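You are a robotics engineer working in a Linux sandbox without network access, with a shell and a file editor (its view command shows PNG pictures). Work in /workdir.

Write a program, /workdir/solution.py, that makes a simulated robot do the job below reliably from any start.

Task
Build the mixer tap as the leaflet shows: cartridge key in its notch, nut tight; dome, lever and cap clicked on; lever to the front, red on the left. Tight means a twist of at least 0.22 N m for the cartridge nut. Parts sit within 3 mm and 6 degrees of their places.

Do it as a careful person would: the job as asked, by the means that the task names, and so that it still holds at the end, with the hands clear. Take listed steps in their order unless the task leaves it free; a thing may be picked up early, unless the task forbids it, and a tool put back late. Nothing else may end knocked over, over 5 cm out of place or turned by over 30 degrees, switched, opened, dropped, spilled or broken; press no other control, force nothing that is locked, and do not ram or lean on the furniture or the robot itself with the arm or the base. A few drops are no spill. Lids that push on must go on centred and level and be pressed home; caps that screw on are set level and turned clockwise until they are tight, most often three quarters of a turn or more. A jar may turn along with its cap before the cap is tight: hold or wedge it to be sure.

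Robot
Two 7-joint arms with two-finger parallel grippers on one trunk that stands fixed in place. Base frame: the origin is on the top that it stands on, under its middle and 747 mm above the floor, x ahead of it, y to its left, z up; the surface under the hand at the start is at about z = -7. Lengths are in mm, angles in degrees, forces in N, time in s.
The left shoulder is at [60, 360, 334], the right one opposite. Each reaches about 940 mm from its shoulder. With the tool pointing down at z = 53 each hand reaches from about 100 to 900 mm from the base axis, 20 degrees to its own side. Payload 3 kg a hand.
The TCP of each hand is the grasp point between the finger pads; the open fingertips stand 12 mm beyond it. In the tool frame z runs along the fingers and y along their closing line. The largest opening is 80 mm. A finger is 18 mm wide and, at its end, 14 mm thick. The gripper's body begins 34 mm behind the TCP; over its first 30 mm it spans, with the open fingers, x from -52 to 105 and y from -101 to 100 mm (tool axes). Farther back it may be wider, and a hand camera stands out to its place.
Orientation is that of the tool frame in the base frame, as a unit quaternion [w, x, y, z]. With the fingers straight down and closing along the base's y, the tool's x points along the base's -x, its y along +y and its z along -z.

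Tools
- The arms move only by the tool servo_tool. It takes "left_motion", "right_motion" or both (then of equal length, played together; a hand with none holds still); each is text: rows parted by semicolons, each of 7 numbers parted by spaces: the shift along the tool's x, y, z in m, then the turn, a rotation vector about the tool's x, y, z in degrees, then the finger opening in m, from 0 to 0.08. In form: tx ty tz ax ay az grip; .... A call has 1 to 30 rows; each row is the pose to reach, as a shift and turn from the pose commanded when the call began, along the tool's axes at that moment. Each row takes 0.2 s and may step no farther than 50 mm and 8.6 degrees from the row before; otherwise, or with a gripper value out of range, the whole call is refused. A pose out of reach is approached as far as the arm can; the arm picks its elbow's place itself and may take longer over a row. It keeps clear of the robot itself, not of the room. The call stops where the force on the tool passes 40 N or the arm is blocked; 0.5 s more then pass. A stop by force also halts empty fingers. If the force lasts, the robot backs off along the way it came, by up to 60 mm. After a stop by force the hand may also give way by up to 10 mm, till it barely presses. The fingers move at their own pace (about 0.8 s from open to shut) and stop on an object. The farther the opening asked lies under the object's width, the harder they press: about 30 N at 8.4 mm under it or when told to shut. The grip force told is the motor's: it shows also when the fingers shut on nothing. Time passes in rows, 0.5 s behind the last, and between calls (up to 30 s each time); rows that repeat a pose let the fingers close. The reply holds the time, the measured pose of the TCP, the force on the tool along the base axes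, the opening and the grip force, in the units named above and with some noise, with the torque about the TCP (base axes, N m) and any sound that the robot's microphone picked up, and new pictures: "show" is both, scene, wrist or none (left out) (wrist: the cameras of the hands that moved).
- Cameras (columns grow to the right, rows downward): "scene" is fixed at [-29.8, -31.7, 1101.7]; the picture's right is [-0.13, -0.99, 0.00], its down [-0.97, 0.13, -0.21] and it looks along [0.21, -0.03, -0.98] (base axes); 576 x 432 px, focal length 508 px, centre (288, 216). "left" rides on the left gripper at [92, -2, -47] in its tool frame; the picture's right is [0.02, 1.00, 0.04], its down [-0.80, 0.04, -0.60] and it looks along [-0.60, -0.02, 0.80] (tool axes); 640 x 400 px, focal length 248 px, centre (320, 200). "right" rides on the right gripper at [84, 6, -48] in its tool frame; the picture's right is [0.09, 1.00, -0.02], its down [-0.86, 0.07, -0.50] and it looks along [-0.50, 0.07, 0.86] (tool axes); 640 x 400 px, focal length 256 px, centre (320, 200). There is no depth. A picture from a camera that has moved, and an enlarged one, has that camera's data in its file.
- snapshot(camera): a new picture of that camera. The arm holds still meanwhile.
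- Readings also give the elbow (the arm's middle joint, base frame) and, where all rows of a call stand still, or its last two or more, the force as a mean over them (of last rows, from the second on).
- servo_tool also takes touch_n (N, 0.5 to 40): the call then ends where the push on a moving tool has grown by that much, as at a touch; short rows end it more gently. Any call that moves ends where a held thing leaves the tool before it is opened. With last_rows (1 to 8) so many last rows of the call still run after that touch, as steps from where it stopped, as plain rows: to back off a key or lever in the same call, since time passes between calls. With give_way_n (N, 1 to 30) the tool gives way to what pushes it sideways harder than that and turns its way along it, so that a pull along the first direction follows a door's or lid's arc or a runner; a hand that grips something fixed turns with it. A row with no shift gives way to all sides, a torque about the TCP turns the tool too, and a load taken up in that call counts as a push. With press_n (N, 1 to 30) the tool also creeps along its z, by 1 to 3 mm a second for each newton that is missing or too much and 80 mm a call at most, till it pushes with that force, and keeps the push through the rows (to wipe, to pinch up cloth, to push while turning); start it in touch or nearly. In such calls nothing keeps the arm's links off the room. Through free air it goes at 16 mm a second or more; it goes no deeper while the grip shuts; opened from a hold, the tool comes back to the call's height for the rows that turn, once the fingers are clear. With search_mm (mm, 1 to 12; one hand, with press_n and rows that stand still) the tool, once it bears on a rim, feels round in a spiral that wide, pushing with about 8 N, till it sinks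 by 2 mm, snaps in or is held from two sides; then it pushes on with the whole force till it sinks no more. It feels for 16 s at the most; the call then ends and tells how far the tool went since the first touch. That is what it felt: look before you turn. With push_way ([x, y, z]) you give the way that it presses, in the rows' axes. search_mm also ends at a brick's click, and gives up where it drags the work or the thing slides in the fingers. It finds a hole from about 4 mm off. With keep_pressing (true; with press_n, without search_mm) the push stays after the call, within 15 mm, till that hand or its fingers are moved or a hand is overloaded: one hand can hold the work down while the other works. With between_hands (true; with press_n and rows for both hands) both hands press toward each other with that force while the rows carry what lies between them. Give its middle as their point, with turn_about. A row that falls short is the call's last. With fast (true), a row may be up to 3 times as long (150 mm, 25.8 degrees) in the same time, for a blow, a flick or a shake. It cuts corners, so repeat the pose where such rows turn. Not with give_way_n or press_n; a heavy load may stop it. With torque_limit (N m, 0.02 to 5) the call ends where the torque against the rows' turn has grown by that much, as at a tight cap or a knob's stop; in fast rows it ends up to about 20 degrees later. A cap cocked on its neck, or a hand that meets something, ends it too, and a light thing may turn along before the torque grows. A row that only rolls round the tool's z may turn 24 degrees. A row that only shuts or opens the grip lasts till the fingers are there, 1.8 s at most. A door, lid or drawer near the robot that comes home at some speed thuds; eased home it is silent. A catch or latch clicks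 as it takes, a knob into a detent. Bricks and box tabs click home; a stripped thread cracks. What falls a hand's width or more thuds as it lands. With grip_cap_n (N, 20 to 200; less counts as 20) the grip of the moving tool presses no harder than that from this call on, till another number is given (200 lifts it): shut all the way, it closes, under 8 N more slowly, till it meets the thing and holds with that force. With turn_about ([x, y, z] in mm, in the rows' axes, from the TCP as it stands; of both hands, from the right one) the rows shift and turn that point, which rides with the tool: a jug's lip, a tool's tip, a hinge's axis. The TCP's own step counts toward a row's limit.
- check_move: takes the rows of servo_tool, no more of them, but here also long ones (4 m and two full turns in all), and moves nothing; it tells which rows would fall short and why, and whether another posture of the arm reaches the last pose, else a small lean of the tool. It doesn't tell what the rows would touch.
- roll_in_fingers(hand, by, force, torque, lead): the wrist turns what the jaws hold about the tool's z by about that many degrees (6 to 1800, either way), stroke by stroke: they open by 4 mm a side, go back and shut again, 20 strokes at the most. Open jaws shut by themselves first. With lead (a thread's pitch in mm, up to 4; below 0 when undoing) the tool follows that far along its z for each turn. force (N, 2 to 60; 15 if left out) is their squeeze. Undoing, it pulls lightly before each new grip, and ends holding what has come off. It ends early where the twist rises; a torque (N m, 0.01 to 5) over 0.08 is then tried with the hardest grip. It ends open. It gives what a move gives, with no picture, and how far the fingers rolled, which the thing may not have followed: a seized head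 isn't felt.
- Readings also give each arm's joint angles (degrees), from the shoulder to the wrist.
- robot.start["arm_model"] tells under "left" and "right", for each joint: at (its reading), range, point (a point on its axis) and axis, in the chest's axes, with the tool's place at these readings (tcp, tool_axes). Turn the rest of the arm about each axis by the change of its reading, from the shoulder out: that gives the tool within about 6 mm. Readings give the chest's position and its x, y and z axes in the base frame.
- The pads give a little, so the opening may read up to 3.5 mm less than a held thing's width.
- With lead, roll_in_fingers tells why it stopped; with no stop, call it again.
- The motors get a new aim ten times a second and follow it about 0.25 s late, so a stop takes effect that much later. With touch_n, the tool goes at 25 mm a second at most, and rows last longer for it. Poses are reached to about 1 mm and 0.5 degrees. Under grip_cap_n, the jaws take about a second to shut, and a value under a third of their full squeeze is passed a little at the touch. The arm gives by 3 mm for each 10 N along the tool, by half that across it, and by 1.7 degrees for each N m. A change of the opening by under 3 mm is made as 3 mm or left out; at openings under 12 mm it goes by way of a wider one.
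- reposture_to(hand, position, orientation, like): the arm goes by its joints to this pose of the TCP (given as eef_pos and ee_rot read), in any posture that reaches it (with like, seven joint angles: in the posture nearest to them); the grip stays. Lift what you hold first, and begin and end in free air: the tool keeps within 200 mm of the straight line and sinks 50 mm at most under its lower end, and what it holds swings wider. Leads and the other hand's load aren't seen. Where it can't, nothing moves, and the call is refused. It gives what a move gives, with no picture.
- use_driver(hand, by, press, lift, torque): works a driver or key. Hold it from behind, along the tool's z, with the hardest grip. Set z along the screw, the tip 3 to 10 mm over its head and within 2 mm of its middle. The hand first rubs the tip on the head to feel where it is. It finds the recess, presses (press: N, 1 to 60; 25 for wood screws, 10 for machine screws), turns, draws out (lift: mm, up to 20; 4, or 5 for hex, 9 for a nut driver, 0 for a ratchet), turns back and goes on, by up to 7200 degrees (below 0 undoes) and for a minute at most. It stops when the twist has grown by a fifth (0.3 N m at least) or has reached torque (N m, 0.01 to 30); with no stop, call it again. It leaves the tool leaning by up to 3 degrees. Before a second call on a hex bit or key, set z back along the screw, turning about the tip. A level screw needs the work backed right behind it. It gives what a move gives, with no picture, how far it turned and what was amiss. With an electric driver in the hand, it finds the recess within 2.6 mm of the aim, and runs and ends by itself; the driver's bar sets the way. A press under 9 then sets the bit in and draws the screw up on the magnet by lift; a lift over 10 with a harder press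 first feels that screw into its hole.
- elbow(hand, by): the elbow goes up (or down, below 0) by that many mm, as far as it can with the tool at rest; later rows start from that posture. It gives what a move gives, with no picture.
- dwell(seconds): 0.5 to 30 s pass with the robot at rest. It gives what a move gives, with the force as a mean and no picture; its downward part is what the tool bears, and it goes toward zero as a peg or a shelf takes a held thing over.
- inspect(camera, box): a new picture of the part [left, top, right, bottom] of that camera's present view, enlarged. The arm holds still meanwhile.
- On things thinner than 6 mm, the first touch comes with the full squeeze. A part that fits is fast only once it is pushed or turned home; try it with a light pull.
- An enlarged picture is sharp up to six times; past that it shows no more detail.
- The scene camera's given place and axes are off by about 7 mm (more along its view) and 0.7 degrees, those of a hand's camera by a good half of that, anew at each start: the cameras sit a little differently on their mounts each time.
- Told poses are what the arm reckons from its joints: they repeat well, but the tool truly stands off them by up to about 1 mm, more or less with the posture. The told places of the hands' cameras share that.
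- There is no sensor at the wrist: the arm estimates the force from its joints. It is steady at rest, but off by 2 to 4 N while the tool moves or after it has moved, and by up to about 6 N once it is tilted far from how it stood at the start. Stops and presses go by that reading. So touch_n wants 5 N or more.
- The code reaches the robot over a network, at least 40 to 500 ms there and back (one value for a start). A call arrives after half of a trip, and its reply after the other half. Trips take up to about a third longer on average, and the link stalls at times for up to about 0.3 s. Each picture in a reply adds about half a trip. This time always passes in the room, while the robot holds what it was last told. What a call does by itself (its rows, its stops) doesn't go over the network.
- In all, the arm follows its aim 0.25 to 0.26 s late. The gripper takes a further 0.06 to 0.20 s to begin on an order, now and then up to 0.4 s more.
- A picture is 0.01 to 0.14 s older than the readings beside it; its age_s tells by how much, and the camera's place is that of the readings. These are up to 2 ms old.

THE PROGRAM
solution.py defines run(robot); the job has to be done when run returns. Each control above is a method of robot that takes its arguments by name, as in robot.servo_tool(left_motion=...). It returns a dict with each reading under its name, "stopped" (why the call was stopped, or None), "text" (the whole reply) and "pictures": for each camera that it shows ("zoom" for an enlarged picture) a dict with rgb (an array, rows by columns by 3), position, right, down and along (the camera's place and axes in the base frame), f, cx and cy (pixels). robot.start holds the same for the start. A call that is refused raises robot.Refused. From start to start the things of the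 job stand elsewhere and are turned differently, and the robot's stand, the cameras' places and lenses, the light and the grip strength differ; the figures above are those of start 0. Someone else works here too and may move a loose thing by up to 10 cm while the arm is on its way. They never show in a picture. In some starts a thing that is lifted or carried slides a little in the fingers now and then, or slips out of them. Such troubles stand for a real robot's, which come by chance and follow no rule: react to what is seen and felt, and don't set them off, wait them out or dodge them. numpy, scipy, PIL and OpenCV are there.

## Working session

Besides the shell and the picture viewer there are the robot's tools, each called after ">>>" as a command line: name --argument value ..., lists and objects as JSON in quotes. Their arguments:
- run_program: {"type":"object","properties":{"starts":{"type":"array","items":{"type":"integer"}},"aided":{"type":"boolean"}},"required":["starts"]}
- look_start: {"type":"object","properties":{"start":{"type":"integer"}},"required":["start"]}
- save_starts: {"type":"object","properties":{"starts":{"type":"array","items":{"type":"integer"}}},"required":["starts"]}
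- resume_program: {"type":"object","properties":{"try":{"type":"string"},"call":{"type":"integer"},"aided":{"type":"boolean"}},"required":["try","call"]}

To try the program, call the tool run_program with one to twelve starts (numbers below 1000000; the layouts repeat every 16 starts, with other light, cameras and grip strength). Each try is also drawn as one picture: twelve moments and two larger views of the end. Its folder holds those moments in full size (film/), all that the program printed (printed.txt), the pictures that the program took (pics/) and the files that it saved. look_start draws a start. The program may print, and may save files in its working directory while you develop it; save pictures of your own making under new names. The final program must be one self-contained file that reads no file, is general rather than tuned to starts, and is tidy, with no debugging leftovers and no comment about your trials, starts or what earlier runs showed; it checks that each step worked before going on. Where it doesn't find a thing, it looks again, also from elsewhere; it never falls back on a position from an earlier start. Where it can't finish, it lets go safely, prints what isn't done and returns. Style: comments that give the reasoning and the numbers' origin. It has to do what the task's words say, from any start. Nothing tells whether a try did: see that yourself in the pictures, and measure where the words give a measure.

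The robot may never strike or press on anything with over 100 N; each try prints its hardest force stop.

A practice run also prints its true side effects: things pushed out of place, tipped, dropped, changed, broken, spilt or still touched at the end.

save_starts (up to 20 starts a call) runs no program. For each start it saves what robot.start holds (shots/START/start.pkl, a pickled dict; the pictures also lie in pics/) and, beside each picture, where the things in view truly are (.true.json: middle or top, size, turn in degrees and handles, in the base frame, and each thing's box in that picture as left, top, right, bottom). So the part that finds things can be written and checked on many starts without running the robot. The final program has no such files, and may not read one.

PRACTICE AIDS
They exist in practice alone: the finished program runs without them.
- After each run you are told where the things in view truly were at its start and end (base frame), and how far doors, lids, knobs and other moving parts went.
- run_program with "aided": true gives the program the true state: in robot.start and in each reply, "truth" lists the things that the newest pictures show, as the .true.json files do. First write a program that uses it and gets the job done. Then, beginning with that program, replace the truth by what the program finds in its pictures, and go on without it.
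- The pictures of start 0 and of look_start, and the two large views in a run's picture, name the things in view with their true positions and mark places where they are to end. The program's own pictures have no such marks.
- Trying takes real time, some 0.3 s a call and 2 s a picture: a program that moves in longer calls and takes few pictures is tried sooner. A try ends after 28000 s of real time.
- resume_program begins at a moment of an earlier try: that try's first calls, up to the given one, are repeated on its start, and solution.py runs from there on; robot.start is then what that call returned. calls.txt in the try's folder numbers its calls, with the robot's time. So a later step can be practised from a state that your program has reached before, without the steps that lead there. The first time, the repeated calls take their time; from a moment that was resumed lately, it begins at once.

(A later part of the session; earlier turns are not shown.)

```bash
cd /workdir && cat src/4_survey.py src/5_arm.py
```

```text
# --------------------------------------------------------------------------------------------
# Finding things on the top
# --------------------------------------------------------------------------------------------

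class Grid:
    """Square cells over all of the top that the hands reach: rows along x, columns along y."""
    corner = np.array([-160.0, -800.0])
    extent = np.array([900.0, 1600.0])

    def __init__(self, cell):
        self.cell = cell
        self.shape = tuple((self.extent / cell).astype(int))
        self.xy = (self.corner + cell * np.indices(self.shape).transpose(1, 2, 0)).astype(np.float32)

    def index(self, points):
        cells = np.round((points[..., :2] - self.corner) / self.cell).astype(int)
        return tuple(np.moveaxis(np.clip(cells, 0, np.array(self.shape) - 1), -1, 0))

    def near(self, pose, radius):
        return np.linalg.norm(self.xy - np.float32(pose[:2, 3]), axis=-1) < radius

    def plan(self, view, image, z):
        """An image of a view, redrawn on the level plane at z."""
        square = np.float32([(0, 0), (1, 0), (0, 1), (1, 1)]) * 40 + view.tool[:2, 3]
        mapping = cv2.getPerspectiveTransform(
            view.project(np.c_[square, np.full(4, z)]).astype(np.float32),
            ((square - self.corner) / self.cell)[:, ::-1].astype(np.float32))
        return cv2.warpPerspective(image, mapping, self.shape[::-1])

    def stamp(self, points, values=1.0):
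        """A filter that averages over these offsets."""
        half = int(abs(points[:, :2]).max() / self.cell) + 2
        kernel = np.zeros((2 * half + 1,) * 2, np.float32)
        np.add.at(kernel, tuple(np.round(points[:, :2] / self.cell + half).astype(int).T), values)
        return kernel / len(points)

    def disc(self, radius):
        return cv2.getStructuringElement(cv2.MORPH_ELLIPSE, (2 * round(radius / self.cell) + 1,) * 2)

    def bar(self, depth, width, yaw):
        half = int(np.hypot(depth, width) / 2 / self.cell)
        cells = np.mgrid[-half:half + 1, -half:half + 1, 0:1][..., 0].transpose(1, 2, 0)
        local = apply(turn(z=-yaw), cells * self.cell)
        return np.all(abs(local) < (depth / 2, width / 2, 1), axis=-1).astype(np.uint8)


FINE, COARSE = Grid(1.25), Grid(2.5)


def likely_spots(view, model, z, allowed, count):
    """Where the view shows the circles and colours of a part's top face, if that lay at z."""
    directions = grain(*slopes_of(FINE.plan(view, view.image, z)), 1.4 if model.kind == 'spout' else 0.8)
    radii = [radius for radius, height in model.shape.circles[:2] if abs(height) < 2]
    rim = np.vstack([around(model.scale * radius, 0, 240) for radius in radii])
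    wanted = doubled(unit(rim[:, 1::-1]))  # the plan's columns run along y
    edges = sum(cv2.filter2D(directions[..., k], -1, FINE.stamp(rim, wanted[:, k])) for k in (0, 1))
    score = edges * FINE.plan(view, view.clear, z) * np.kron(allowed, np.ones((2, 2), bool))
    for name, patch in model.shape.colours:
        patch = model.scale * patch
        plan = FINE.plan(view, view.painted(name), z + patch[0, 2])
        score *= 0.2 + 0.8 * cv2.filter2D(plan, -1, FINE.stamp(patch))
    spots = []
    for _ in range(count):
        row, column = np.unravel_index(score.argmax(), score.shape)
        if score[row, column] > 0.03:
            spots.append(np.r_[FINE.xy[row, column], z])
        cv2.circle(score, (int(column), int(row)), int(model.radius / FINE.cell), 0, -1)
    return spots


def merit_of(views, model, pose):
    """How surely the views show that part there, from 0 to 1."""
    merits = []
    for view in views:
        points, tangents = model.edges(view, pose)
        colour = model.colour_fit(view, pose, model.shape.colours + model.shape.marks)
        if len(points) > 60 and colour is not None:
            merits.append(agreement(view, points, tangents, np.zeros((1, 3)), 0.3)[0] * colour)
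    # Glare or a neighbour may spoil one view, so the best one counts for half.
    return float(max(merits) + np.mean(merits)) / 2 if merits else 0.0


# How high over the top a part's foot usually lies, and at most: the rings wait on stands.
PERCHES = {'body': (0, 0), 'ring': (17, 20), 'stop': (17, 20), 'spout': (10, 35)}


def posed(position, yaw, tip=0.0):
    return placed(turn(z=yaw) @ turn(y=tip), position)


def sightings(views, model, table, allowed):
    """The likeliest places of an upright part in the allowed cells, as (merit, thing)."""
    usual, highest = PERCHES.get(model.kind, (0, 15))
    levels = table + model.height + np.arange(-8, highest + 9, 2.0)
    tips = (13, 0, 7, 18) if model.kind == 'spout' else (0,)  # it rests on its hub and its nose
    slack = (5, 5, 5, 3, 3, 8) if model.kind == 'spout' else (5, 5, 5, 0, 0, 8)
    yaws = range(0, 360, 5 if model.shape.limb else 15) if model.shape.marks else [0]
    for view in views:
        spots = likely_spots(view, model, table + usual + model.height, allowed, 8)
        roughs = [best_turn([view], model, [posed(spot, yaw, tips[0]) for yaw in yaws])[0]
                  for spot in spots]
        for rough in sorted(roughs, key=lambda pose: merit_of([view], model, pose))[-3:]:
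            yaw, rim = heading(rough[:3, 0]), apply(rough, around(model.radius, 0))
            seeing = [other for other in views if other is view or other.covers(rim).all()]
            guesses = [posed(view.on_level(rough[:3, 3], z), yaw, tip)
                       for tip in tips for z in levels]
            pose, _ = match(seeing, model, guesses, (1.5, 1.5, 0), slack, step=1.5, keep=1)
            if model.shape.marks:
                guesses = [posed(pose[:3, 3], yaw + more, tip)
                           for more in range(-16, 17, 2) for tip in tips]
                pose, _ = best_turn(seeing, model, guesses)
                pose, _ = refine(seeing, model, pose, slack, (2.5, 1.5, 1))
            yield merit_of(seeing, model, pose), Thing(model, pose)


BOARD = 8.0     # the thickness of the parts' board
FREE = -1000.0  # the height of a cell with nothing on it


def shown_as(views, name, z):
    """The coarse cells at level z that some view shows in that colour."""
    return np.any([COARSE.plan(view, view.painted(name) * view.clear, z) > 0.5 for view in views], axis=0)


def opened(mask, figure):
    """The parts of a mask that a figure fits into."""
    return cv2.morphologyEx(mask.astype(np.uint8), cv2.MORPH_OPEN, figure) > 0


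def distance_from(mask):
    return COARSE.cell * cv2.distanceTransform((~mask).astype(np.uint8), cv2.DIST_L2, 5)


def robot_heights():
    """The robot's own post and arm bases over the coarse cells, measured in its pictures."""
    x, y = COARSE.xy[..., 0], abs(COARSE.xy[..., 1])
    return np.max([12 * ((abs(x - 50) < 112) & (abs(y - 360) < 96)),
                   45 * (np.hypot(x, y) < 58),
                   107 * ((x < 74) & (y < 28)),
                   400 * ((x < 25) & (y < 25)),
                   400 * (np.hypot(np.maximum(x - 60, 0), y - 360) < 72)], axis=0)


def wall_heights(views, table):
    """The leaflet, and all beyond the top's far edge: wide areas where no view shows green.
    They are taken to rise from their near edge as the leaflet does, by a good 70 degrees, and
    on to a height that no hand crosses, for there may be a wall."""
    wood = opened(shown_as(views, 'warm', table + BOARD), COARSE.disc(30))
    covered = ~shown_as(views, 'green', table) & ~wood & (COARSE.xy[..., 0] > 360)
    wide = np.any([opened(covered, COARSE.bar(70, 220, yaw)) for yaw in range(-32, 33, 8)], axis=0)
    return np.minimum(np.cumsum(wide, axis=0) * COARSE.cell * np.tan(np.radians(72)), 500)


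def ground_heights(views, table, walls, known):
    """The z of all but the tap and its parts, which cover the `known` cells. Whatever covers
    the top and is not the parts' wooden board is taken to be as high as a carton."""
    wood = opened(shown_as(views, 'warm', table + BOARD), COARSE.disc(3))
    wood = ~opened(~wood, COARSE.disc(10))
    board = wood & (distance_from(opened(wood, COARSE.disc(45))) < 25)
    robot = robot_heights()
    apart_from_all = distance_from(known | board | (walls > 0) | (robot > 0)) > 45
    others = opened(~shown_as(views, 'green', table) & apart_from_all & (COARSE.xy[..., 0] > 200),
                    COARSE.disc(10))
    layers = (robot, 0), (walls, table), ((BOARD - 3) * board, table), (80 * others, table)
    return np.max([np.where(layer > 0, layer + foot, FREE) for layer, foot in layers], axis=0)


@dataclass(eq=False)
class Thing:
    model: Model
    pose: np.ndarray

    @property
    def kind(self):
        return self.model.kind

    def top(self, span=0.0):
        """The z of the top of its round core, outside of a circle that wide."""
        tops = [top for _, outer, _, top in self.model.shape.solids if outer > span / 2]
        return self.pose[2, 3] + self.model.scale * max(tops)

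    def ball(self, margin, core=False):
        """The middle and the radius of a ball round it, or round its round core alone."""
        model = self.model
        more = 0 if core else (model.reach - model.radius) / 2
        return apply(self.pose, (more, 0, -model.height / 3)), max(model.radius, model.height * 0.75) + more + margin

    def hides(self, eye, points):
        return self.model.hides(self.pose, eye, points)

    def underside(self):
        """Points on its lower side, in its own frame."""
        model = self.model
        balls = [around(radius, -radius, 6) + middle for middle, radius in model.shape.limb]
        return np.vstack([around(model.radius, -model.height)] + [model.scale * ball for ball in balls])

    def heights(self, core=True):
        """The z of its upper side over the coarse cells."""
        model, result = self.model, np.full(COARSE.shape, FREE, np.float32)
        if self.kind == 'base':  # 100 x 149 mm, with a low screwed tab at either end
            x, y = np.moveaxis(abs((COARSE.xy - self.pose[:2, 3]) @ self.pose[:2, :2]), -1, 0)
            result[(x < 13) & (y < 94)] = self.pose[2, 3] - 24
            result[(x < 50 * model.scale) & (y < 74.5 * model.scale)] = self.pose[2, 3] + 1
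            return result
        discs = [(np.add(middle, (0, 0, radius)), radius) for middle, radius in model.shape.limb]
        discs += [((0, 0, top), outer) for _, outer, _, top in model.shape.solids if core]
        for top, radius in discs:
            middle = shift(*model.world(self.pose, top))
            inside = COARSE.near(middle, radius * model.scale)
            result[inside] = np.maximum(result[inside], middle[2, 3])
        return result


def box_points(x, y, z, spacing):
    """Points on the faces of a box that spans these ranges."""
    axes = [np.linspace(*span, int(abs(span[1] - span[0]) / spacing) + 2) for span in (x, y, z)]
    points = np.stack(np.meshgrid(*axes), -1).reshape(-1, 3)
    return points[np.any((points == points.min(0)) | (points == points.max(0)), axis=1)]


def finger_points(opening):
    """Both fingers in the tool frame: 18 x 14 mm at their rounded ends, bent outward above."""
    half = opening / 2
    one = np.vstack([box_points((-7, 7), (half, half + 14), (TIP - 1, TIP), 4),
                     box_points((-9, 9), (half, half + 14), (-6, TIP - 2), 4),
                     box_points((-10, 10), (half + 10, half + 23), (-22, -20), 6),
                     box_points((-11, 11), (half + 12, half + 32), (-34, -32), 6)])
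    return np.vstack([one, one * (1, -1, 1)])


def hand_points(mount):
    """The rest of a hand in the tool frame, as measured in the other hand's pictures: its beam,
    the box on one side, the camera on its strut on the other, and the wrist."""
    strut = between((25, 0, -93), apply(mount, (0, 0, -13)))
    return np.vstack([box_points((-22, 22), (-101, 101), (-100, -34), 9),
                      box_points((-52, -22), (-17, 17), (-83, -43), 8),
                      apply(mount, box_points((-14, 14), (-14, 14), (-27, 0), 8)),
                      strut + (0, 6, 6), strut + (0, -6, 6),
                      *(around(radius, z, 24) for radius, z in
                        ((46, -105), (60, -150), (65, -210), (65, -270)))])


class Terrain:
    """The heights of everything that a hand has to keep clear of."""

    def __init__(self, layers, floor):
        self.heights = np.max(layers, axis=0, initial=floor).astype(np.float32)
        self.grown = {}

    def overlap(self, points, margin):
        """How deep points lie in what stands within a margin round them."""
        if margin not in self.grown:
            self.grown[margin] = cv2.dilate(self.heights, COARSE.disc(margin))
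        return float(np.max(self.grown[margin][COARSE.index(points)] - points[:, 2]))

    def hides(self, eye, points):
        way = points[:, None] + (eye - points)[:, None] * np.linspace(0.02, 0.9, 50)[:, None]
        return np.any(self.heights[COARSE.index(way)] > way[..., 2], axis=1)

    def room(self, pose, fingers, hand):
        """The room round a hand in steps from 0, where it would collide, to 5. A step is 2.5 mm
        at the fingers and twice that at the rest of the hand, whose shape is known less well."""
        fingers, hand = apply(pose, fingers), apply(pose, hand)
        for step in range(5):
            if self.overlap(fingers, 2.5 * step) > -1 or self.overlap(hand, 5 * step) > -3 * step:
                return step
        return 5


# --------------------------------------------------------------------------------------------
# The arms
# --------------------------------------------------------------------------------------------

DOWN = turn(y=180)  # fingers down, with the camera on the robot's side of them
WIDE = 80.0         # the largest opening
NARROW = 14.0       # an opening at which the fingers hide little from a distant view
STICTION = np.diag([0.6] * 3 + [0.2] * 3) ** 2  # the variance of a hand's pose about its aim
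OUT_OF_REACH = 'out of reach'


def hand_yaw(pose):
    """How far the closing line of the fingers is turned from that of DOWN."""
    return heading(pose[:3, 1]) - 90.0


def blend(a, b, part):
    return placed(a @ turn(*part * rotation_vector(inverse(a) @ b)),
                  a[:3, 3] + part * (b[:3, 3] - a[:3, 3]))


def apart(a, b):
    """How different two poses are; a degree counts as a millimetre."""
    step = inverse(a) @ b
    return float(np.linalg.norm([*step[:3, 3], *rotation_vector(step)]))


def told_camera(picture):
    camera = shift(*picture['position'])
    camera[:3, :3] = Rotation.from_matrix(
        np.c_[picture['right'], picture['down'], picture['along']]).as_matrix()
    return camera


def rows_text(start, poses, opening):
    rows, last = [], np.zeros(3)
    for pose in poses:
        step = inverse(start) @ pose
        vector = rotation_vector(step)
        # Past half a turn the vector has to grow on, or the wrist would go round the other way.
        last = min(vector, vector - 360 * unit(vector), key=lambda v: np.linalg.norm(v - last))
        rows.append(' '.join(f'{value:.5f}' for value in (*step[:3, 3] / 1000, *last, opening / 1000)))
    return ';'.join(rows)


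class Arm:
    """One arm with its gripper and its camera."""

    def __init__(self, robot, side):
        self.robot, self.side = robot, side
        self.sign = 1 if side == 'left' else -1
        self.shoulder = np.add(robot.start['chest position'],
                               robot.start['arm_model'][side]['point'][1])
        self.opening = WIDE
        self.palette = None
        self.clicked = False  # whether a catch was heard to take, and not to let go again
        self.load = []  # points on the underside of what it carries, in the tool frame
        self.read(robot.start)
        self.aim, self.doubt = self.pose, 0.1 * STICTION
        picture = robot.start['pictures'][side]
        self.focal, self.frame = picture['f'], np.array(picture['rgb'].shape[1::-1])
        self.mount = self.told_mount = inverse(self.pose) @ told_camera(picture)
        self.hand = hand_points(self.mount)

    def read(self, reply):
        self.reply = reply
        w, *xyz = reply[self.side + '_ee_rot']
        self.pose = shift(*reply[self.side + '_eef_pos'])
        self.pose[:3, :3] = Rotation.from_quat([*xyz, w]).as_matrix()
        self.width = reply[self.side + '_gripper_width']
        self.force = np.array(reply[self.side + '_wrist_force'])
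        self.joints = np.array(reply[self.side + '_joint angles'])
        for sound in re.findall('snap|pop', str(reply.get('heard'))):
            self.clicked = sound == 'snap'

    def servo(self, poses, **options):
        """Plays poses as rows. Returns why they were not all played, or None."""
        options[self.side + '_motion'] = rows_text(self.aim, poses, self.opening)
        self.read(self.robot.servo_tool(**options))
        stopped = self.reply['stopped']
        if 'out of reach' in self.reply['text']:
            self.forget_aim()
            return stopped or (OUT_OF_REACH if apart(self.pose, poses[-1]) > 3 else None)
        if not stopped:
            self.track_aim(poses[-1])
        elif "row's line" in stopped:  # a touch, after which the hand may give way a little
            passed = [blend(a, b, part) for a, b in zip([self.aim, *poses], poses)
                      for part in np.linspace(0, 1, 21)]
            self.aim = min(passed, key=lambda pose: apart(pose, self.pose))
            self.doubt += STICTION
        if apart(self.aim, self.pose) > 15 or (stopped and "row's line" not in stopped):
            self.forget_aim()
        return stopped

    # Rows count from the pose commanded, which the readings don't tell. It is tracked row by
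    # row, and a Kalman filter wears down what doubt a stop has left about it.

    def forget_aim(self):
        self.aim, self.doubt = self.pose, 4 * STICTION

    def track_aim(self, aim):
        carry = np.eye(6)
        carry[:3, 3:] = np.radians(np.cross(np.eye(3), (aim - self.aim)[:3, 3])).T
        self.aim, self.doubt = aim, carry @ self.doubt @ carry.T

    def correct_aim(self):
        """In free air the hand comes as near to its aim as its joints' friction allows."""
        off = np.r_[(self.pose - self.aim)[:3, 3], rotation_vector(self.pose @ inverse(self.aim))]
        self.doubt += np.diag(np.maximum(off ** 2 - 5 * STICTION.diagonal(), 0))
        gain = self.doubt @ np.linalg.inv(self.doubt + STICTION)
        step = gain @ off
        self.aim = placed(turn(*step[3:]) @ self.aim, self.aim[:3, 3] + step[:3])
        self.doubt -= gain @ self.doubt

    def go(self, *targets, pace=40.0, back_out=True, **options):
        """Moves through the targets in straight lines, by `pace` mm a row. Returns why it
        stopped early, or None."""
        poses = []
        for a, b in zip((self.aim, *targets), targets):
            step = inverse(a) @ b
            count = int(max(np.linalg.norm(step[:3, 3]) / pace,
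                            np.linalg.norm(rotation_vector(step)) / 8.3)) + 1
            poses += [blend(a, b, (k + 1) / count) for k in range(count)]
        most = 30 if pace < 10 else 20  # rows to a call; 20 long ones make under half a turn
        for rows in np.array_split(poses, -(-len(poses) // most)):
            start = self.aim
            stopped = self.servo(list(rows), **options)
            if stopped == OUT_OF_REACH and back_out:  # the way in is the one sure way out
                self.go(*rows[-2::-1], start, pace=pace, back_out=False)
            if stopped:
                return stopped
        return None

    def move(self, *targets, **options):
        """Like `go`, for moves that should meet nothing."""
        far = apart(self.aim, targets[-1]) > 3
        stopped = self.go(*targets, **options)
        if stopped:
            raise Trouble(f'the {self.side} hand was held up ({stopped.split(";")[0]})')
        if far:
            self.correct_aim()

    def push(self, target, force, pace=1.5):
        """Goes down to a target or till it pushes with that force, and eases off again."""
        self.go(target, pace=pace, touch_n=force)
        sunk = self.pose[2, 3] - self.aim[2, 3]
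        if sunk > 1.5:
            self.go(raised(self.aim, sunk))

    def set_opening(self, opening):
        self.opening = float(np.clip(opening, 0, WIDE))
        self.servo([self.aim] * 3)

    def roll(self, by, **options):
        """Turns what lies between the fingers, with the hardest squeeze: under a lighter one
        the pads slide round unnoticed. Returns whether the twist stopped it."""
        self.read(self.robot.roll_in_fingers(hand=self.side, by=by, force=30, **options))
        self.opening = min(self.width, WIDE)
        self.forget_aim()
        stopped = self.reply['stopped'] or ''
        if 'force' in stopped and 'twist' not in stopped:
            raise Trouble(f'the {self.side} hand was held up while it turned')
        return 'twist' in stopped

    def take_posture(self, pose, like):
        *xyz, w = Rotation.from_matrix(pose[:3, :3]).as_quat().tolist()
        self.read(self.robot.reposture_to(hand=self.side, position=pose[:3, 3].tolist(),
                                          orientation=[w, *xyz], like=list(map(float, like))))
        self.aim, self.doubt = pose, STICTION.copy()
        self.correct_aim()

    def centre_elbow(self):
        """The first and third joints share every swing, so the third creeps off. That changes
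        the arm's small errors, and near 90 degrees it jerks or flips over. So the joint is
        brought back; low down, by steps so small that the hand strays by a few mm only."""
        allowed, most = 30, 40 if self.aim[2, 3] > 300 else 18
        while allowed < abs(crept := self.joints[2]) < 90:
            step = np.clip(crept, -most, most)
            with contextlib.suppress(self.robot.Refused):
                self.take_posture(self.aim, self.joints + (step, 0, -step, 0, 0, 0, 0))
            allowed = 12 if abs(self.joints[2]) < abs(crept) - 2 else np.inf

    def unflip(self):
        """A wrist that has flipped over can't follow rows far; it is righted on the way up."""
        if self.joints[5] < 0 and abs(self.joints[4]) > 90:
            self.go(raised(self.aim, 150), back_out=False)
            bearing = self.bearing(self.pose[:3, 3])
            upright = placed(turn(z=bearing) @ DOWN, (*self.pose[:2, 3], 400))
            self.take_posture(upright, [-self.sign * bearing, -29, 0, 137, 0, 71, 0])

    def bearing(self, point):
        return heading(point - self.shoulder)

    def twist(self, pose):
        """The angle of the last joint at a pose, counted from the middle of its range."""
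        return wrap(self.sign * (hand_yaw(pose) - self.bearing(apply(pose, (0, 0, -207)))) + 45)

    def posture(self, pose):
        """How far the wrist is from the shoulder, and how far it is bent with the elbow on top.
        From the arm's model: the wrist's centre lies 207 mm behind the TCP and 88 mm toward the
        shoulder; upper arm and forearm span 327 and 393 mm, the latter 12 degrees off its axis."""
        way, along = apply(pose, (0, 0, -207)) - self.shoulder, pose[:3, 2]
        out = unit(way * (1, 1, 0))
        way -= 88 * unit(out - (out @ along) * along)
        stretch = np.linalg.norm(way)
        corner = np.arccos(min((393 ** 2 + stretch ** 2 - 327 ** 2) / (2 * 393 * stretch), 1))
        forearm = np.degrees(np.arcsin(way[2] / stretch) - corner) - 12
        return stretch, forearm - heading((along @ out, along[2]))

    def strain(self, pose):
        """0 for an easy pose, 1 where a joint's range ends unless the elbow swings aside."""
        stretch, bend = self.posture(pose)
        return max(0, (abs(self.twist(pose)) - 125) / 32, (5 - bend) / 30,
                   (270 - stretch) / 62, (stretch - 660) / 55)

    def arc(self, a, b, turning=(0.0, 1.0), front=420.0, spacing=1.0):
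        """Poses that swing round the shoulder from a to b, but not needlessly far ahead, where
        the leaflet stands. The wrist turns the way it can, during the given part of the swing."""
        ends = np.array([(np.linalg.norm((pose[:3, 3] - self.shoulder)[:2]),
                          self.bearing(pose[:3, 3]), pose[2, 3]) for pose in (a, b)])
        swing = ends[1, 1] - ends[0, 1]
        rough = self.sign * (self.twist(b) - self.twist(a))
        twist = rough + wrap(hand_yaw(b) - hand_yaw(a) - swing - rough)
        count = max((abs(swing) + abs(twist) / np.ptp(turning)) / 8, gap(a, b) / 24)
        poses = []
        for part in np.linspace(0, 1, int(count / spacing) + 2):
            radius, bearing, z = ends[0] + part * (ends[1] - ends[0])
            position = apply(turn(z=bearing), (radius, 0, 0)) + (*self.shoulder[:2], z)
            limits = [end[0, 3] - gap(end, shift(*position)) for end in (a, b)]
            position[0] = min(position[0], max(front, *limits))
            turned = ramp(part, *turning)
            poses.append(placed(turn(z=part * swing + turned * twist)
                                @ blend(a, turn(z=-swing - twist) @ b, turned), position))
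        return poses

    def reaches(self, poses):
        """Whether the arm says that it can follow these poses from where it is."""
        rows = {self.side + '_motion': rows_text(self.aim, poses, self.opening)}
        try:
            return 'fall short' not in self.robot.check_move(**rows)['text']
        except self.robot.Refused:
            return False

    def view_of(self, picture, rgb=None, factor=1):
        self.pose = told_camera(picture) @ inverse(self.told_mount)
        return View(picture['rgb'] if rgb is None else rgb, factor * picture['f'],
                    (factor * picture['cx'], factor * picture['cy']),
                    self.pose @ self.mount, self.pose, self.width, self.palette)

    def enlarge(self, corner, size):
        box = [int(round(value)) for value in (*corner, *(corner + size))]
        return self.robot.inspect(camera=self.side, box=box)['pictures']['zoom']

    def look(self, point, radius):
        """An enlarged view of a ball round a point."""
        local = apply(inverse(self.pose @ self.mount), point)
        distance = np.linalg.norm(local)
        part = np.clip(2 * radius * self.focal * distance / local[2] ** 2 / self.frame[1], 0.2, 1)
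        size = self.frame * round(part * 40) / 40  # whole pixels, in the frame's own proportions
        middle = self.frame / 2 + self.focal * local[:2] / local[2]
        return self.view_of(self.enlarge(np.clip(middle - size / 2, 0, self.frame - size).round(), size))

    def overview(self):
        """The whole view at twice the resolution, from four enlarged quarters. Each has an
        exposure of its own, which is matched to that of the plain picture."""
        plain = self.robot.snapshot(camera=self.side)['pictures'][self.side]
        rgb = cv2.resize(plain['rgb'], None, fx=2, fy=2).astype(np.float32)
        width, height = self.frame
        for u, v in itertools.product((0, width), (0, height)):
            quarter = rgb[v:v + height, u:u + width]
            sharp = self.enlarge(np.array([u, v]) / 2, self.frame / 2)['rgb']
            quarter[:] = sharp * np.median(quarter / np.maximum(sharp, 1), axis=(0, 1))
        return self.view_of(plain, rgb, 2)

    def calibrate(self):
        """The camera's told place is several mm off. The pads show where it truly is against
        the grasp point, which is all that matters for gripping and fitting."""
        views, self.mount = [], self.told_mount
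        for opening, sides in ((WIDE, [-1, 1]), (NARROW, [0])):
            self.set_opening(opening)
            for side in sides:
                view = self.look(apply(self.pose, (0, 45 * side, 2)), 21)
                views.append(view.moved(inverse(view.tool)))
        pads, share = match(views, Pads, [np.eye(4)], (12, 10, 15), (20, 20, 20, 2, 2, 2), step=1.2)
        if share < 0.7:
            raise Trouble(f'the {self.side} camera does not show the finger pads')
        self.mount = inverse(pads) @ self.mount
        self.hand = hand_points(self.mount)
```

```bash
cd /workdir && cat src/6_bench.py
```

```text
# --------------------------------------------------------------------------------------------
# The bench: what stands where, and how the hands get about on it
# --------------------------------------------------------------------------------------------

# How much a sighting counts. Plain metal circles are easily seen on other parts, too.
TRUST = dict(cartridge=2.0, stop=2.0, cap=2.0, ring=2.0, lever=1.7, spout=1.15, nut=1.0, dome=1.0)
LOOKOUTS = [(290, 170, 500), (330, 330, 480), (230, 150, 470)]  # the left camera's; used in turn
TWISTS = (-100, 0, 100)  # the wrist's turns from which the body is measured
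REST_POSTURE = [-47, -31, -20, 137, -10, 72, 10]  # the elbow leans a little against the next swing
ROOM_COST = [np.inf, 70, 30, 12, 4, 0]  # by Terrain.room, in units of one degree of tilt
HEADROOM = 85.0  # over the top; no loose thing but the leaflet stands as high


def effort(arm, pose, fingers, terrain, lift):
    """How hard it is to get down to a pose from `lift` over it; infinite if it can't be done."""
    strain = max(arm.strain(raised(pose, z)) for z in (0, lift / 2, lift))
    if strain > 1.25:
        return np.inf
    return 40 * strain ** 2 + 120 * ramp(strain, 0.95, 1.1) + ROOM_COST[terrain.room(pose, fingers, arm.hand)]


@dataclass
class Way:
    """One of the ways to do something: the poses that an arm has to get to, one after another."""
    cost: float
    arm: Arm
    poses: list

    def resembles(self, other, within):
        return (self.arm is other.arm and len(self.poses) >= len(other.poses)
                and all(apart(a, b) < within for a, b in zip(self.poses, other.poses)))


class Bench:
    def __init__(self, robot):
        self.arms = [Arm(robot, 'left'), Arm(robot, 'right')]
        self.table, self.scale = -5.0, 0.98  # first guesses, until the body has been measured
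        self.ground = np.maximum(robot_heights(), 300 * (COARSE.xy[..., 0] > 400))
        self.body = self.base = None
        self.loose, self.fitted = [], []
        self.mistaken = []  # sightings that a close look did not bear out
        self.refused = []   # ways that an arm can't go
        self.unlucky = []   # ways that ended in trouble
        self.chosen = None  # the way last chosen
        self.rims = {}      # the middle of the body's rim as each arm reckons it, by TWISTS
        self.lookouts = itertools.cycle(LOOKOUTS)

    def model(self, kind, **options):
        return Model(kind, self.scale, **options)

    def things(self):
        return [thing for thing in (self.base, self.body, *self.loose, *self.fitted) if thing]

    def terrain(self, coreless=(), without=(), also=()):
        things = [thing for thing in (*self.things(), *also) if thing not in without]
        layers = [self.ground] + [thing.heights(thing not in coreless) for thing in things]
        return Terrain(layers, self.table - 3)  # fingertips may come right down to the top

    def top(self):
        """The z of the top of the tap as it stands."""
        return max(thing.top() for thing in (self.body, *self.fitted))

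    def trued(self, arm, pose):
        """A pose at the tap, corrected for this arm's own small errors."""
        rim = [np.interp(arm.twist(pose), TWISTS, values) for values in self.rims[arm].T]
        return shift(*rim - self.body.pose[:3, 3]) @ pose

    # ---- Getting about

    def routes(self, arm, target):
        """Ways to a spot over a target that keep hand and load well off everything, best first."""
        terrain = self.terrain()
        points = np.vstack([arm.hand, finger_points(max(arm.width, arm.opening)), *arm.load])
        routes = []
        for turning, front in itertools.product(((0, 1), (0.5, 1), (0, 0.5)), (420, 380, 330)):
            poses, needs = arm.arc(arm.aim, target, turning, front), []
            for pose in poses:
                at = apply(pose, points)
                lift = max(terrain.overlap(at, 15) + 15, self.table + HEADROOM - at[:, 2].min(), 0)
                while lift < 250 and arm.posture(raised(pose, lift))[1] < 12:
                    lift += 15  # a wrist that turns while it is straight may flip over
                needs.append(pose[2, 3] + lift)
            needs = maximum_filter1d(needs, 3)
            heights = np.minimum(np.maximum.accumulate(needs),
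                                 np.maximum.accumulate(needs[::-1])[::-1])
            poses = [raised(pose, z - pose[2, 3]) for pose, z in zip(poses, heights)]
            strain = max(map(arm.strain, poses))
            routes.append((heights.mean() + 0.3 * len(poses) + 40 * strain ** 2, poses))
        return [poses for _, poses in sorted(routes, key=lambda route: route[0])]

    def open_route(self, arm, poses):
        """A route to the first of some poses from which the arm gets on to the rest, or None."""
        onward = [pose for a, b in zip(poses, poses[1:]) for pose in arm.arc(a, b, spacing=5)[1:]]
        for route in self.routes(arm, poses[0])[:2 if onward else 6]:
            stride = len(route) // max(27 - len(onward), 4) + 1  # a call takes 30 rows
            if arm.reaches([*route[:-1:stride], route[-1], poses[0], *onward]):
                return route
        return None

    def easiest(self, ways, what):
        """The cheapest way that its arm says it can go."""
        def cost(way):
            return way.cost + 20 * sum(way.resembles(other, 25) for other in self.unlucky)

        for way in sorted((way for way in ways if way.cost < np.inf), key=cost):
            if any(way.resembles(other, 4) for other in self.refused):
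                continue
            arm, self.chosen = way.arm, way
            for other in self.arms:
                if other is not arm:
                    self.park(other)
            if self.open_route(arm, way.poses):
                return way
            # It may only be the arm's present posture that is in the way.
            if not arm.load and self.park(arm) and self.open_route(arm, way.poses):
                return way
            self.refused.append(way)
        self.refused.clear()  # they get another chance at the next try
        raise Trouble(f'no hand gets at the {what}')

    def travel(self, arm, target):
        route = self.open_route(arm, [target])
        if not route:
            raise Trouble(f'the {arm.side} hand finds no way')
        route = [route[0], *route]  # the arm cuts corners, so it waits a row once it has risen
        for stage in np.array_split(route, len(route) // 9 + 1):
            arm.move(*stage, pace=30)
            arm.centre_elbow()
        # Under the headroom the hand feels its way: something may have been put there meanwhile.
        safe = raised(target, max(self.table + HEADROOM + TIP - target[2, 3], 0))
        if apart(arm.aim, safe) > 0.01:
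            arm.move(safe, pace=30)
        if apart(safe, target) > 0.01:
            arm.move(target, pace=5, touch_n=10)

    def park(self, arm):
        """Takes an arm out of the way. Returns whether it had to move."""
        rest = shift(200, 735 * arm.sign, 400) @ turn(z=70 * arm.sign) @ DOWN
        if gap(arm.pose, rest) < 20:
            return False
        self.travel(arm, rest)
        if abs(arm.joints - REST_POSTURE).max() > 25:
            arm.take_posture(rest, REST_POSTURE)
        return True

    def freshen(self):
        """Gives an arm whose elbow has crept far round a new start."""
        for arm in self.arms:
            if abs(arm.joints[2]) > 50:
                self.park(arm)

    # ---- Looking about

    def go_aloft(self):
        """Brings both cameras high over the top, looking straight down."""
        x, y, z = next(self.lookouts)
        for arm in sorted(self.arms, key=lambda arm: arm.sign * arm.pose[1, 3]):
            if arm.pose[2, 3] < 370 or arm.sign * arm.pose[1, 3] < 100:
                self.travel(arm, shift(420, 300 * arm.sign, 400) @ DOWN)
        for arm in self.arms:
            arm.opening = NARROW
            tool = DOWN @ turn(y=35) @ shift(*-arm.mount[:3, 3])
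            self.travel(arm, shift(x, y * arm.sign, z) @ tool)

    def overviews(self):
        views = [arm.overview() for arm in self.arms]
        for arm, view in zip(self.arms, views):
            arm.palette = view.palette = Palette(view)
        return views

    def survey(self, views, wanted):
        """Looks for the wanted kinds of parts, and maps all else that stands about."""
        walls = wall_heights(views, self.table)
        allowed = (walls == 0) & (robot_heights() < 20)
        if not self.rims:
            self.find_tap(views, allowed)
        allowed &= distance_from(self.body.heights() > FREE) > 12
        found, wanted, self.loose = [], list(wanted), []
        for kind in dict.fromkeys(wanted):
            # A spot is given up only once two close looks have failed on it.
            doubts = sum(COARSE.near(t.pose, 12) for t in self.mistaken if t.kind == kind)
            found += [(TRUST[kind] * merit, thing) for merit, thing in
                      sightings(views, self.model(kind), self.table, allowed & (doubts < 2))]
        for merit, thing in sorted(found, key=lambda sighting: -sighting[0]):
            taken = any(gap(thing.pose, other.pose) < 0.8 * (thing.model.radius + other.model.radius)
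                        for other in self.loose)
            if merit > 0.25 and thing.kind in wanted and not taken:
                wanted.remove(thing.kind)
                self.loose.append(thing)
        known = np.any([thing.heights() > FREE for thing in self.things()], axis=0)
        self.ground = ground_heights(views, self.table, walls, known)
        for thing in self.loose:  # a single view tells heights poorly
            floor = self.table + BOARD * (self.ground[COARSE.index(thing.pose[:3, 3])] > FREE)
            thing.pose[2, 3] = max(thing.pose[2, 3], floor + thing.model.height)

    def find_tap(self, views, allowed):
        model, base = self.model('body'), self.model('base')
        merit, body = max(sightings(views, model, self.table, allowed),
                          key=lambda sighting: sighting[0], default=(0, None))
        if merit < 0.15:
            raise Trouble("the tap's body is not in sight")
        foot = raised(body.pose, base.height - model.height)[:3, 3]
        guess, _ = best_turn(views, base, turned(shift(*foot), 90))
        guess, _ = refine(views, base, guess, (2, 2, 2, 0, 0, 5), (4, 3, 2))
        self.base, self.body = Thing(base, guess), body
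        self.table = body.pose[2, 3] - model.height

    def rim_ways(self, arm, twist):
        """Ways to look at the body's rim. An arm that stands near it has to lean its hand."""
        middle = self.body.pose[:3, 3]
        terrain, fingers = self.terrain(), finger_points(WIDE)
        for tilt, height in itertools.product((0, -10, 10, -20, 20), range(45, 200, 15)):
            pose = (shift(*middle) @ turn(z=arm.bearing(middle)) @ shift(z=height) @ turn(y=tilt)
                    @ turn(z=arm.sign * (twist - 45)) @ DOWN)
            yield Way(2 * effort(arm, pose, fingers, terrain, 0) + abs(tilt) + height / 3, arm, [pose])

    def measure_tap(self, arm):
        """The body's rim and notch as this arm reckons them, from three sides."""
        views, arm.opening = [], WIDE
        for twist in TWISTS:
            self.travel(arm, *self.easiest(self.rim_ways(arm, twist), 'tap').poses)
            views.append(arm.look(raised(self.body.pose, -8)[:3, 3], 32))
        if not self.rims:
            self.scale = self.measure_scale(views)
        model = self.model('body', round_only=True)
        pose, share = match(views, model, [self.body.pose], (4, 4, 6), (5, 5, 5, 0, 0, 0))
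        if share < 0.4:
            raise Trouble("the tap's rim does not show clearly")
        self.rims[arm] = np.array([refine([view], model, pose, (2, 2, 0, 0, 0, 0))[0][:3, 3]
                                   for view in views])
        model, base = self.model('body'), self.model('base')
        pose, _ = best_turn(views, model, turned(pose))
        self.body = Thing(model, refine(views, model, pose, (1, 1, 1, 0, 0, 10))[0])
        self.table = pose[2, 3] - model.height
        self.base = Thing(base, placed(self.base.pose, (*pose[:2, 3], self.table + base.height)))

    def measure_scale(self, views):
        def fit(scale, guess, span):
            model = Model('body', scale, round_only=True)
            return match(views, model, [guess], span, (5, 5, 5, 0, 0, 0), keep=1)

        rough = {scale: fit(scale, self.body.pose, (4, 4, 6)) for scale in np.arange(0.9, 1.07, 0.015)}
        scale = max(rough, key=lambda scale: rough[scale][1])
        scales = scale + np.linspace(-0.024, 0.024, 17)
        shares = np.array([fit(other, rough[scale][0], (0, 0, 0))[1] for other in scales])
        return float(np.average(scales, weights=ramp(shares, shares.max() - 0.1, shares.max())))

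    def locate(self, view, thing):
        """Measures a loose part closely. Returns whether its edges and its colour were found."""
        screens = [Terrain([other.heights() for other in self.things() if other is not thing], FREE)]
        model, core = (self.model(thing.kind, screens=screens, round_only=only) for only in (False, True))

        def fit(middle, tilts, span, tilt=5):
            guesses = [middle @ turn(y=y) @ turn(x) for x in tilts for y in tilts]
            return match([view], core, guesses, span, (*span, tilt, tilt, 0), 1 + span[0] / 20, 8)

        def fits():
            """The likelier places come first; one view can hardly tell a small part's height."""
            position, yaw = thing.pose[:3, 3], heading(thing.pose[:3, 0])
            if position[2] < self.table + model.height + 4 and thing.kind != 'spout':
                yield fit(posed((*position[:2], self.table + model.height), yaw), [0], (8, 8, 0.5), 1)
            yield fit(thing.pose, (-4, 0, 4), (5, 5, 7))
            upright = posed(position, yaw, 10 * (thing.kind == 'spout'))
            yield fit(upright, [0], (16, 16, 22))
            yield fit(upright, range(-16, 17, 4), (5, 5, 7))

        pose, bar = None, SEEN
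        for found, share in fits():
            if share > bar and found[2, 3] > self.table + model.height - 3:
                pose, bar = found, share + 0.08
            if bar > 0.78:
                break
        if pose is None:
            return False
        # Colour only settles doubtful cases, for chrome takes on that of its neighbours.
        if bar < 0.68 and (model.colour_fit(view, pose, model.shape.colours[:1]) or 0) < 0.33:
            return False
        if model.shape.marks:
            pose, _ = best_turn([view], model, turned(pose))
            tilt = 2 if model.shape.limb else 0.5
            pose, _ = refine([view], model, pose, (0.5, 0.5, 0.5, tilt, tilt, 20))
        thing.pose = pose
        return True
```

```bash
cd /workdir && sed -n 1,290p src/7_job.py
```

```text
# --------------------------------------------------------------------------------------------
# The job
# --------------------------------------------------------------------------------------------

@dataclass
class Step:
    """One of the leaflet's steps. Heights are those of the part's origin over the body's rim;
    they follow from the shapes, stacked as the leaflet shows."""
    kind: str
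    name: str
    tips: float   # where the fingertips go, from the part's origin
    width: float  # the part's width there
    entry: float  # the height at which its close fit begins
    seat: float   # the height at which it is home
    short: float  # how far over the seat it comes to rest on its thread or catch
    slack: float  # from how far over the seat it can safely be pressed or screwed home
    push: float   # the force with which it is slid on; seals and close fits drag by up to 12 N
    span: float   # the opening at which the fingertips can press on its top
    facing: float = None  # where its x points, counted from the tap's back; None if it is round
    clicks: bool = False
    out: float = 0.0  # how far out from its axis it is gripped


# The fingertips stay 1.2 mm over a ring's lower face, lest they catch its stand as well. The
# spout's and the lever's overhang needs the whole length of the pads.
STEPS = [
    Step('ring', 'lower glide ring', -5.0, 51.4, 6.2, -53.5, 0.0, 55, 18, 44),
    Step('spout', 'spout', -22.0, 51.3, 35.5, -17.8, 0.0, 30, 18, 44, facing=180),
    Step('ring', 'upper glide ring', -5.0, 51.4, 6.2, -11.4, 0.0, 12, 18, 44),
    Step('cartridge', 'cartridge', 1.5, 22.8, 33.8, 3.0, 0.0, 4, 22, 0, facing=0),
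    Step('nut', 'cartridge nut', -14.0, 46.6, 19.8, 7.1, 4.9, 8, 10, 27),
    Step('stop', 'heat stop ring', -6.6, 32.6, 23.6, 14.7, 0.0, 6, 18, 25),
    Step('dome', 'dome', -19.5, 53.2, 34.4, 16.6, 1.5, 4.5, 10, 28, clicks=True),
    Step('lever', 'lever', -22.0, 45.4, 60.1, 45.8, 1.5, 4.5, 10, 16, facing=180, clicks=True),
    Step('cap', 'red and blue cap', -7.5, 17.6, 58.8, 53.2, 1.5, 4, 10, 0, facing=90, clicks=True),
]
# Where their hubs are hemmed in, the spout can be moved by its tube and the lever by its handle.
SPARE_GRIPS = dict(spout=dict(out=48.0, tips=-23.0, width=20.9),
                   lever=dict(out=44.0, tips=-13.0, width=22.7))

PLAY = 9.0    # how much wider than a part the fingers open
HOVER = 60.0  # how far over its grip a part is looked at
GIVE = 0.45   # mm for each N by which the aim has to lie beyond what the tool pushes on
CLOSE = 1.8   # a part this near to a height has got there: arm and pictures err by under 1 mm
CLICK = 32.0  # catches take up to 25 N, and the force reading may be some 4 N off


@dataclass
class Plan(Way):
    step: Step
    thing: Thing
    grip: np.ndarray  # the hand's pose in the part's frame
    goal: np.ndarray  # the part's pose on the tap; None if the grip only serves to move it

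    @property
    def begun(self):
        return apart(self.arm.pose, self.poses[0]) < 16


class Job(Bench):
    def __init__(self, robot):
        super().__init__(robot)
        self.troubles = (Trouble, robot.Refused)
        self.to_do = list(STEPS)
        self.held = None    # the plan for the part in hand
        self.fast = False   # whether the last part on the tap has clicked or come tight
        self.stale = False  # whether the last survey may no longer hold

    def build(self):
        self.persist(self.prepare)
        while self.to_do:
            chore = dict(spout=self.make_room, stop=self.centre_spout).get(self.to_do[0].kind)
            if chore:
                try:
                    self.persist(chore, tries=3)
                except self.troubles as trouble:
                    print(f'Going on, though {trouble}')
            self.persist(self.fit, self.to_do[0])
            self.to_do.pop(0)

    def persist(self, action, *arguments, tries=8):
        for tries_left in reversed(range(tries)):
            try:
                return action(*arguments)
            except self.troubles as trouble:
                self.stale = True
                self.unlucky += [self.chosen] if self.chosen else []
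                self.free_hands()
                if not tries_left:
                    raise
                print(f'Trying again: {trouble}')

    def prepare(self):
        self.rims = {}
        self.go_aloft()
        for arm in self.arms:
            arm.calibrate()
        views = self.overviews()
        self.survey(views, [])
        for arm in self.arms:
            self.measure_tap(arm)
        self.survey(views, [step.kind for step in STEPS])  # now that the kit's scale is known
        self.stale = False

    def find(self, step):
        """The loose parts that would do for a step."""
        wanted = [other.kind for other in self.to_do]
        # Unless both rings are seen, one may be on the tap already, hidden from the camera.
        needed = wanted.count(step.kind) if self.pending else 1
        for _ in LOOKOUTS:
            if self.stale or [thing.kind for thing in self.loose].count(step.kind) < needed:
                self.go_aloft()
                self.survey(self.overviews(), wanted)
                self.stale = False
        things = [thing for thing in self.loose if thing.kind == step.kind]
        if len(things) < needed:
            raise Trouble(f'the {step.name} is not in sight')
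        return things

    def make_room(self):
        """Moves parts away that would be hard to get at under the spout and the lever."""
        def cost(also):
            try:
                return self.easiest(self.plans(step, thing, also), step.name).cost
            except Trouble:
                return np.inf

        for count, step in enumerate(self.to_do):
            for thing in self.find(step):
                then = cost([self.seated(other) for other in self.to_do[:count]])
                if then > 40 and then >= cost([]) + 20:
                    self.take(step, [thing])
                    self.set_down()

    def fit(self, step):
        """One try at a step, from wherever the last try has left it."""
        on_tap = self.pending and self.gauge(step)
        if not on_tap or self.askew(step):
            self.take(step, [self.pending] if on_tap else self.find(step))
            if self.held.goal is None:
                self.take(step, [self.set_down()])
            self.put()
            on_tap = self.gauge(step)
        for efforts in range(4):
            if not on_tap or self.askew(step):
                raise Trouble(f'the {step.name} does not sit on the tap as it should')
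            if self.is_home(step, efforts):
                self.fitted[-1] = self.seated(step)
                return
            self.fast = self.screw(step) if step.kind == 'nut' else self.press(step)
            on_tap = self.gauge(step)
        raise Trouble(f'the {step.name} does not go home')

    @property
    def pending(self):
        """The part of the present step, once it has been let go over the tap."""
        return self.fitted[-1] if len(self.fitted) + len(self.to_do) > len(STEPS) else None

    def seated(self, step):
        """A step's part in its seat. The tap's back is square to the long side of its base; the
        cartridge goes by the notch itself."""
        back = heading((self.body if step.kind == 'cartridge' else self.base).pose[:3, 0])
        position = raised(self.body.pose, self.scale * step.seat)[:3, 3]
        return Thing(self.model(step.kind), posed(position, back + (step.facing or 0)))

    # ---- Choosing a grip

    def over(self, step):
        """How far over its seat a part hangs well clear of the tap."""
        seated = self.seated(step)
        return self.top() + 18 + seated.model.height - seated.pose[2, 3]

    def short(self, step, grip):
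        """How far over its seat a part is let go. The palm has to stay off the body's rim."""
        palm = apply(grip, [(x, 0, -34) for x in (-22, 22)])[:, 2].min()
        return max(4 - palm - self.scale * step.seat, step.short)

    def grips_for(self, step, thing, fingers, fine=False):
        """Sets of grips that differ by their yaw alone, each with its cost. The hand may tilt
        about the closing line, and beside an obstacle it may use just one half of its pads."""
        if step.out:
            yaws = (0, 180)
        elif step.kind == 'spout':  # at these the pads' grooves hold it against its overhang
            yaws = range(0, 360, 45)
        else:  # among these are the ones at which the fingers pass close along the tap's base
            along = heading((inverse(thing.pose) @ self.base.pose)[:3, 0])
            yaws = along + np.arange(0, 360, 5 if fine else 15)
        spots = [(0, 0, 0), (4, 0, 9), (-4, 0, 9)] + fine * [(8, 0, 7), (-8, 0, 7)]
        for tilt, spot in itertools.product(range(-30, 61, 5 if fine else 10), spots):
            tilted = DOWN @ turn(y=tilt) @ inverse(shift(*spot))
            height = self.scale * step.tips - apply(tilted, fingers)[:, 2].min()
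            yield (abs(tilt) + 5 * (tilt != 0) + 6 * abs(spot[0]),
                   {yaw: shift(self.scale * step.out, 0, height) @ turn(z=yaw) @ tilted for yaw in yaws})

    def plans(self, step, thing, also=(), fine=False):
        """The ways to take a part, and to fit it with the same grip where that can be done.
        The fine search is for a part that is hemmed in, and only serves to get it out."""
        fingers = finger_points(self.scale * step.width + PLAY)
        at_part = self.terrain([thing], [thing] if step.out else [], also)
        at_tap = self.terrain([self.body, *self.fitted, *also], [thing], also)
        goal, over = self.seated(step).pose, self.over(step)
        rim = apply(thing.pose, around(thing.model.radius, 0, 8))
        for arm, (toll, grips) in itertools.product(self.arms, self.grips_for(step, thing, fingers, fine)):
            ends = {yaw: raised(goal @ grip, self.short(step, grip)) for yaw, grip in grips.items()
                    if lean(grip @ DOWN) < 35 and not step.out and not fine}
            end_costs = {yaw: effort(arm, end, fingers, at_tap, over) for yaw, end in ends.items()}
            twists = {yaw: arm.twist(end) for yaw, end in ends.items()}
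            for yaw, grip in grips.items():
                start = thing.pose @ grip
                poses, twist = [raised(start, z) for z in (HOVER, 0, 110)], arm.twist(start)
                cost = effort(arm, start, fingers, at_tap if thing in self.fitted else at_part, 110)
                if cost == np.inf:
                    continue
                cost += 60 * at_part.hides((poses[0] @ arm.mount)[:3, 3], rim).mean()
                cost += toll + 0.02 * (gap(arm.pose, start) + abs(twist - arm.twist(arm.pose)))
                yield Plan(cost + 60, arm, poses, step, thing, grip, None)
                blind = step.kind == 'cartridge' and abs(wrap(yaw)) < 70  # its neck hides the key
                if ends and not blind:
                    end = min(grips if step.facing is None else [yaw],
                              key=lambda other: end_costs[other] + 0.01 * abs(twists[other] - twist))
                    yield Plan(cost + end_costs[end], arm, [*poses, raised(ends[end], over), ends[end]],
                               step, thing, grip, goal @ turn(z=end - yaw))
        if step.kind in SPARE_GRIPS and not step.out:
            for plan in self.plans(replace(step, **SPARE_GRIPS[step.kind]), thing, also, fine):
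                yield replace(plan, cost=plan.cost + 40)

    def choose(self, step, things, reluctance=0):
        """The easiest plan. Those for which a hand has to move first cost that much more."""
        def search(fine):
            plans = [plan for thing in things for plan in self.plans(step, thing, fine=fine)]
            for plan in plans:
                plan.cost += 0 if plan.begun else reluctance
            return self.easiest(plans, step.name)

        with contextlib.suppress(Trouble):
            return search(fine=False)
        return search(fine=True)

    # ---- Taking a part, and setting it down

    def approach(self, step, things):
        """Brings a hand over a part and measures it. The closer look may call for another
        grip, and then for another look."""
        self.freshen()
        plan = self.choose(step, things)
        for reluctance in (10, 40, 200, 200):
            arm, thing = plan.arm, plan.thing
            arm.opening = WIDE
            self.travel(arm, plan.poses[0])
            if not self.locate(arm.look(*thing.ball(8)), thing):
                self.mistaken.append(thing)
                raise Trouble(f'the {step.name} is not where it was seen')
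            plan = self.choose(step, [thing], reluctance)
            if plan.begun:
                return plan
        raise Trouble(f'no steady way to take the {step.name}')

    def take(self, step, things):
        plan = self.approach(step, things)
        step, arm, thing, start = plan.step, plan.arm, plan.thing, plan.poses[1]
        arm.set_opening(self.scale * step.width + PLAY)
        near = thing.top() - thing.pose[2, 3] - self.scale * step.tips + 6
        arm.move(thing.pose @ shift(z=near) @ plan.grip, pace=5, touch_n=8)
        if arm.go(start, pace=3, touch_n=8) and apart(arm.pose, start) > 4:
            raise Trouble(f'the fingers met something on their way to the {step.name}')
        arm.set_opening(0)
        plan.grip = inverse(thing.pose) @ arm.pose
        if not self.grips(plan):
            raise Trouble(f'the {step.name} is not between the fingers')
        arm.move(thing.pose @ shift(z=20) @ plan.grip, pace=4)  # off its stand
        if not self.grips(plan):
            arm.go(start, pace=3, touch_n=6)
            raise Trouble(f'the {step.name} slipped')
        if self.pending:
            self.fitted.pop()
        self.loose = [other for other in self.loose if other is not thing]
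        self.held = plan
        arm.load, arm.clicked = [apply(inverse(plan.grip), thing.underside())], False

    def grips(self, plan):
        """Whether the opening is the part's width, less what the pads give."""
        return -4 < plan.arm.width - self.scale * plan.step.width < 1.5

    def check_hold(self, plan):
        """Measures how a part sits in the fingers: they centre it, but it may slide or pivot
        between them. Returns how far it has moved."""
        arm, thing, before = plan.arm, plan.thing, inverse(plan.grip)
        if not self.grips(plan):
            raise Trouble(f'the {plan.step.name} slipped')
        thing.pose = arm.pose @ before
```

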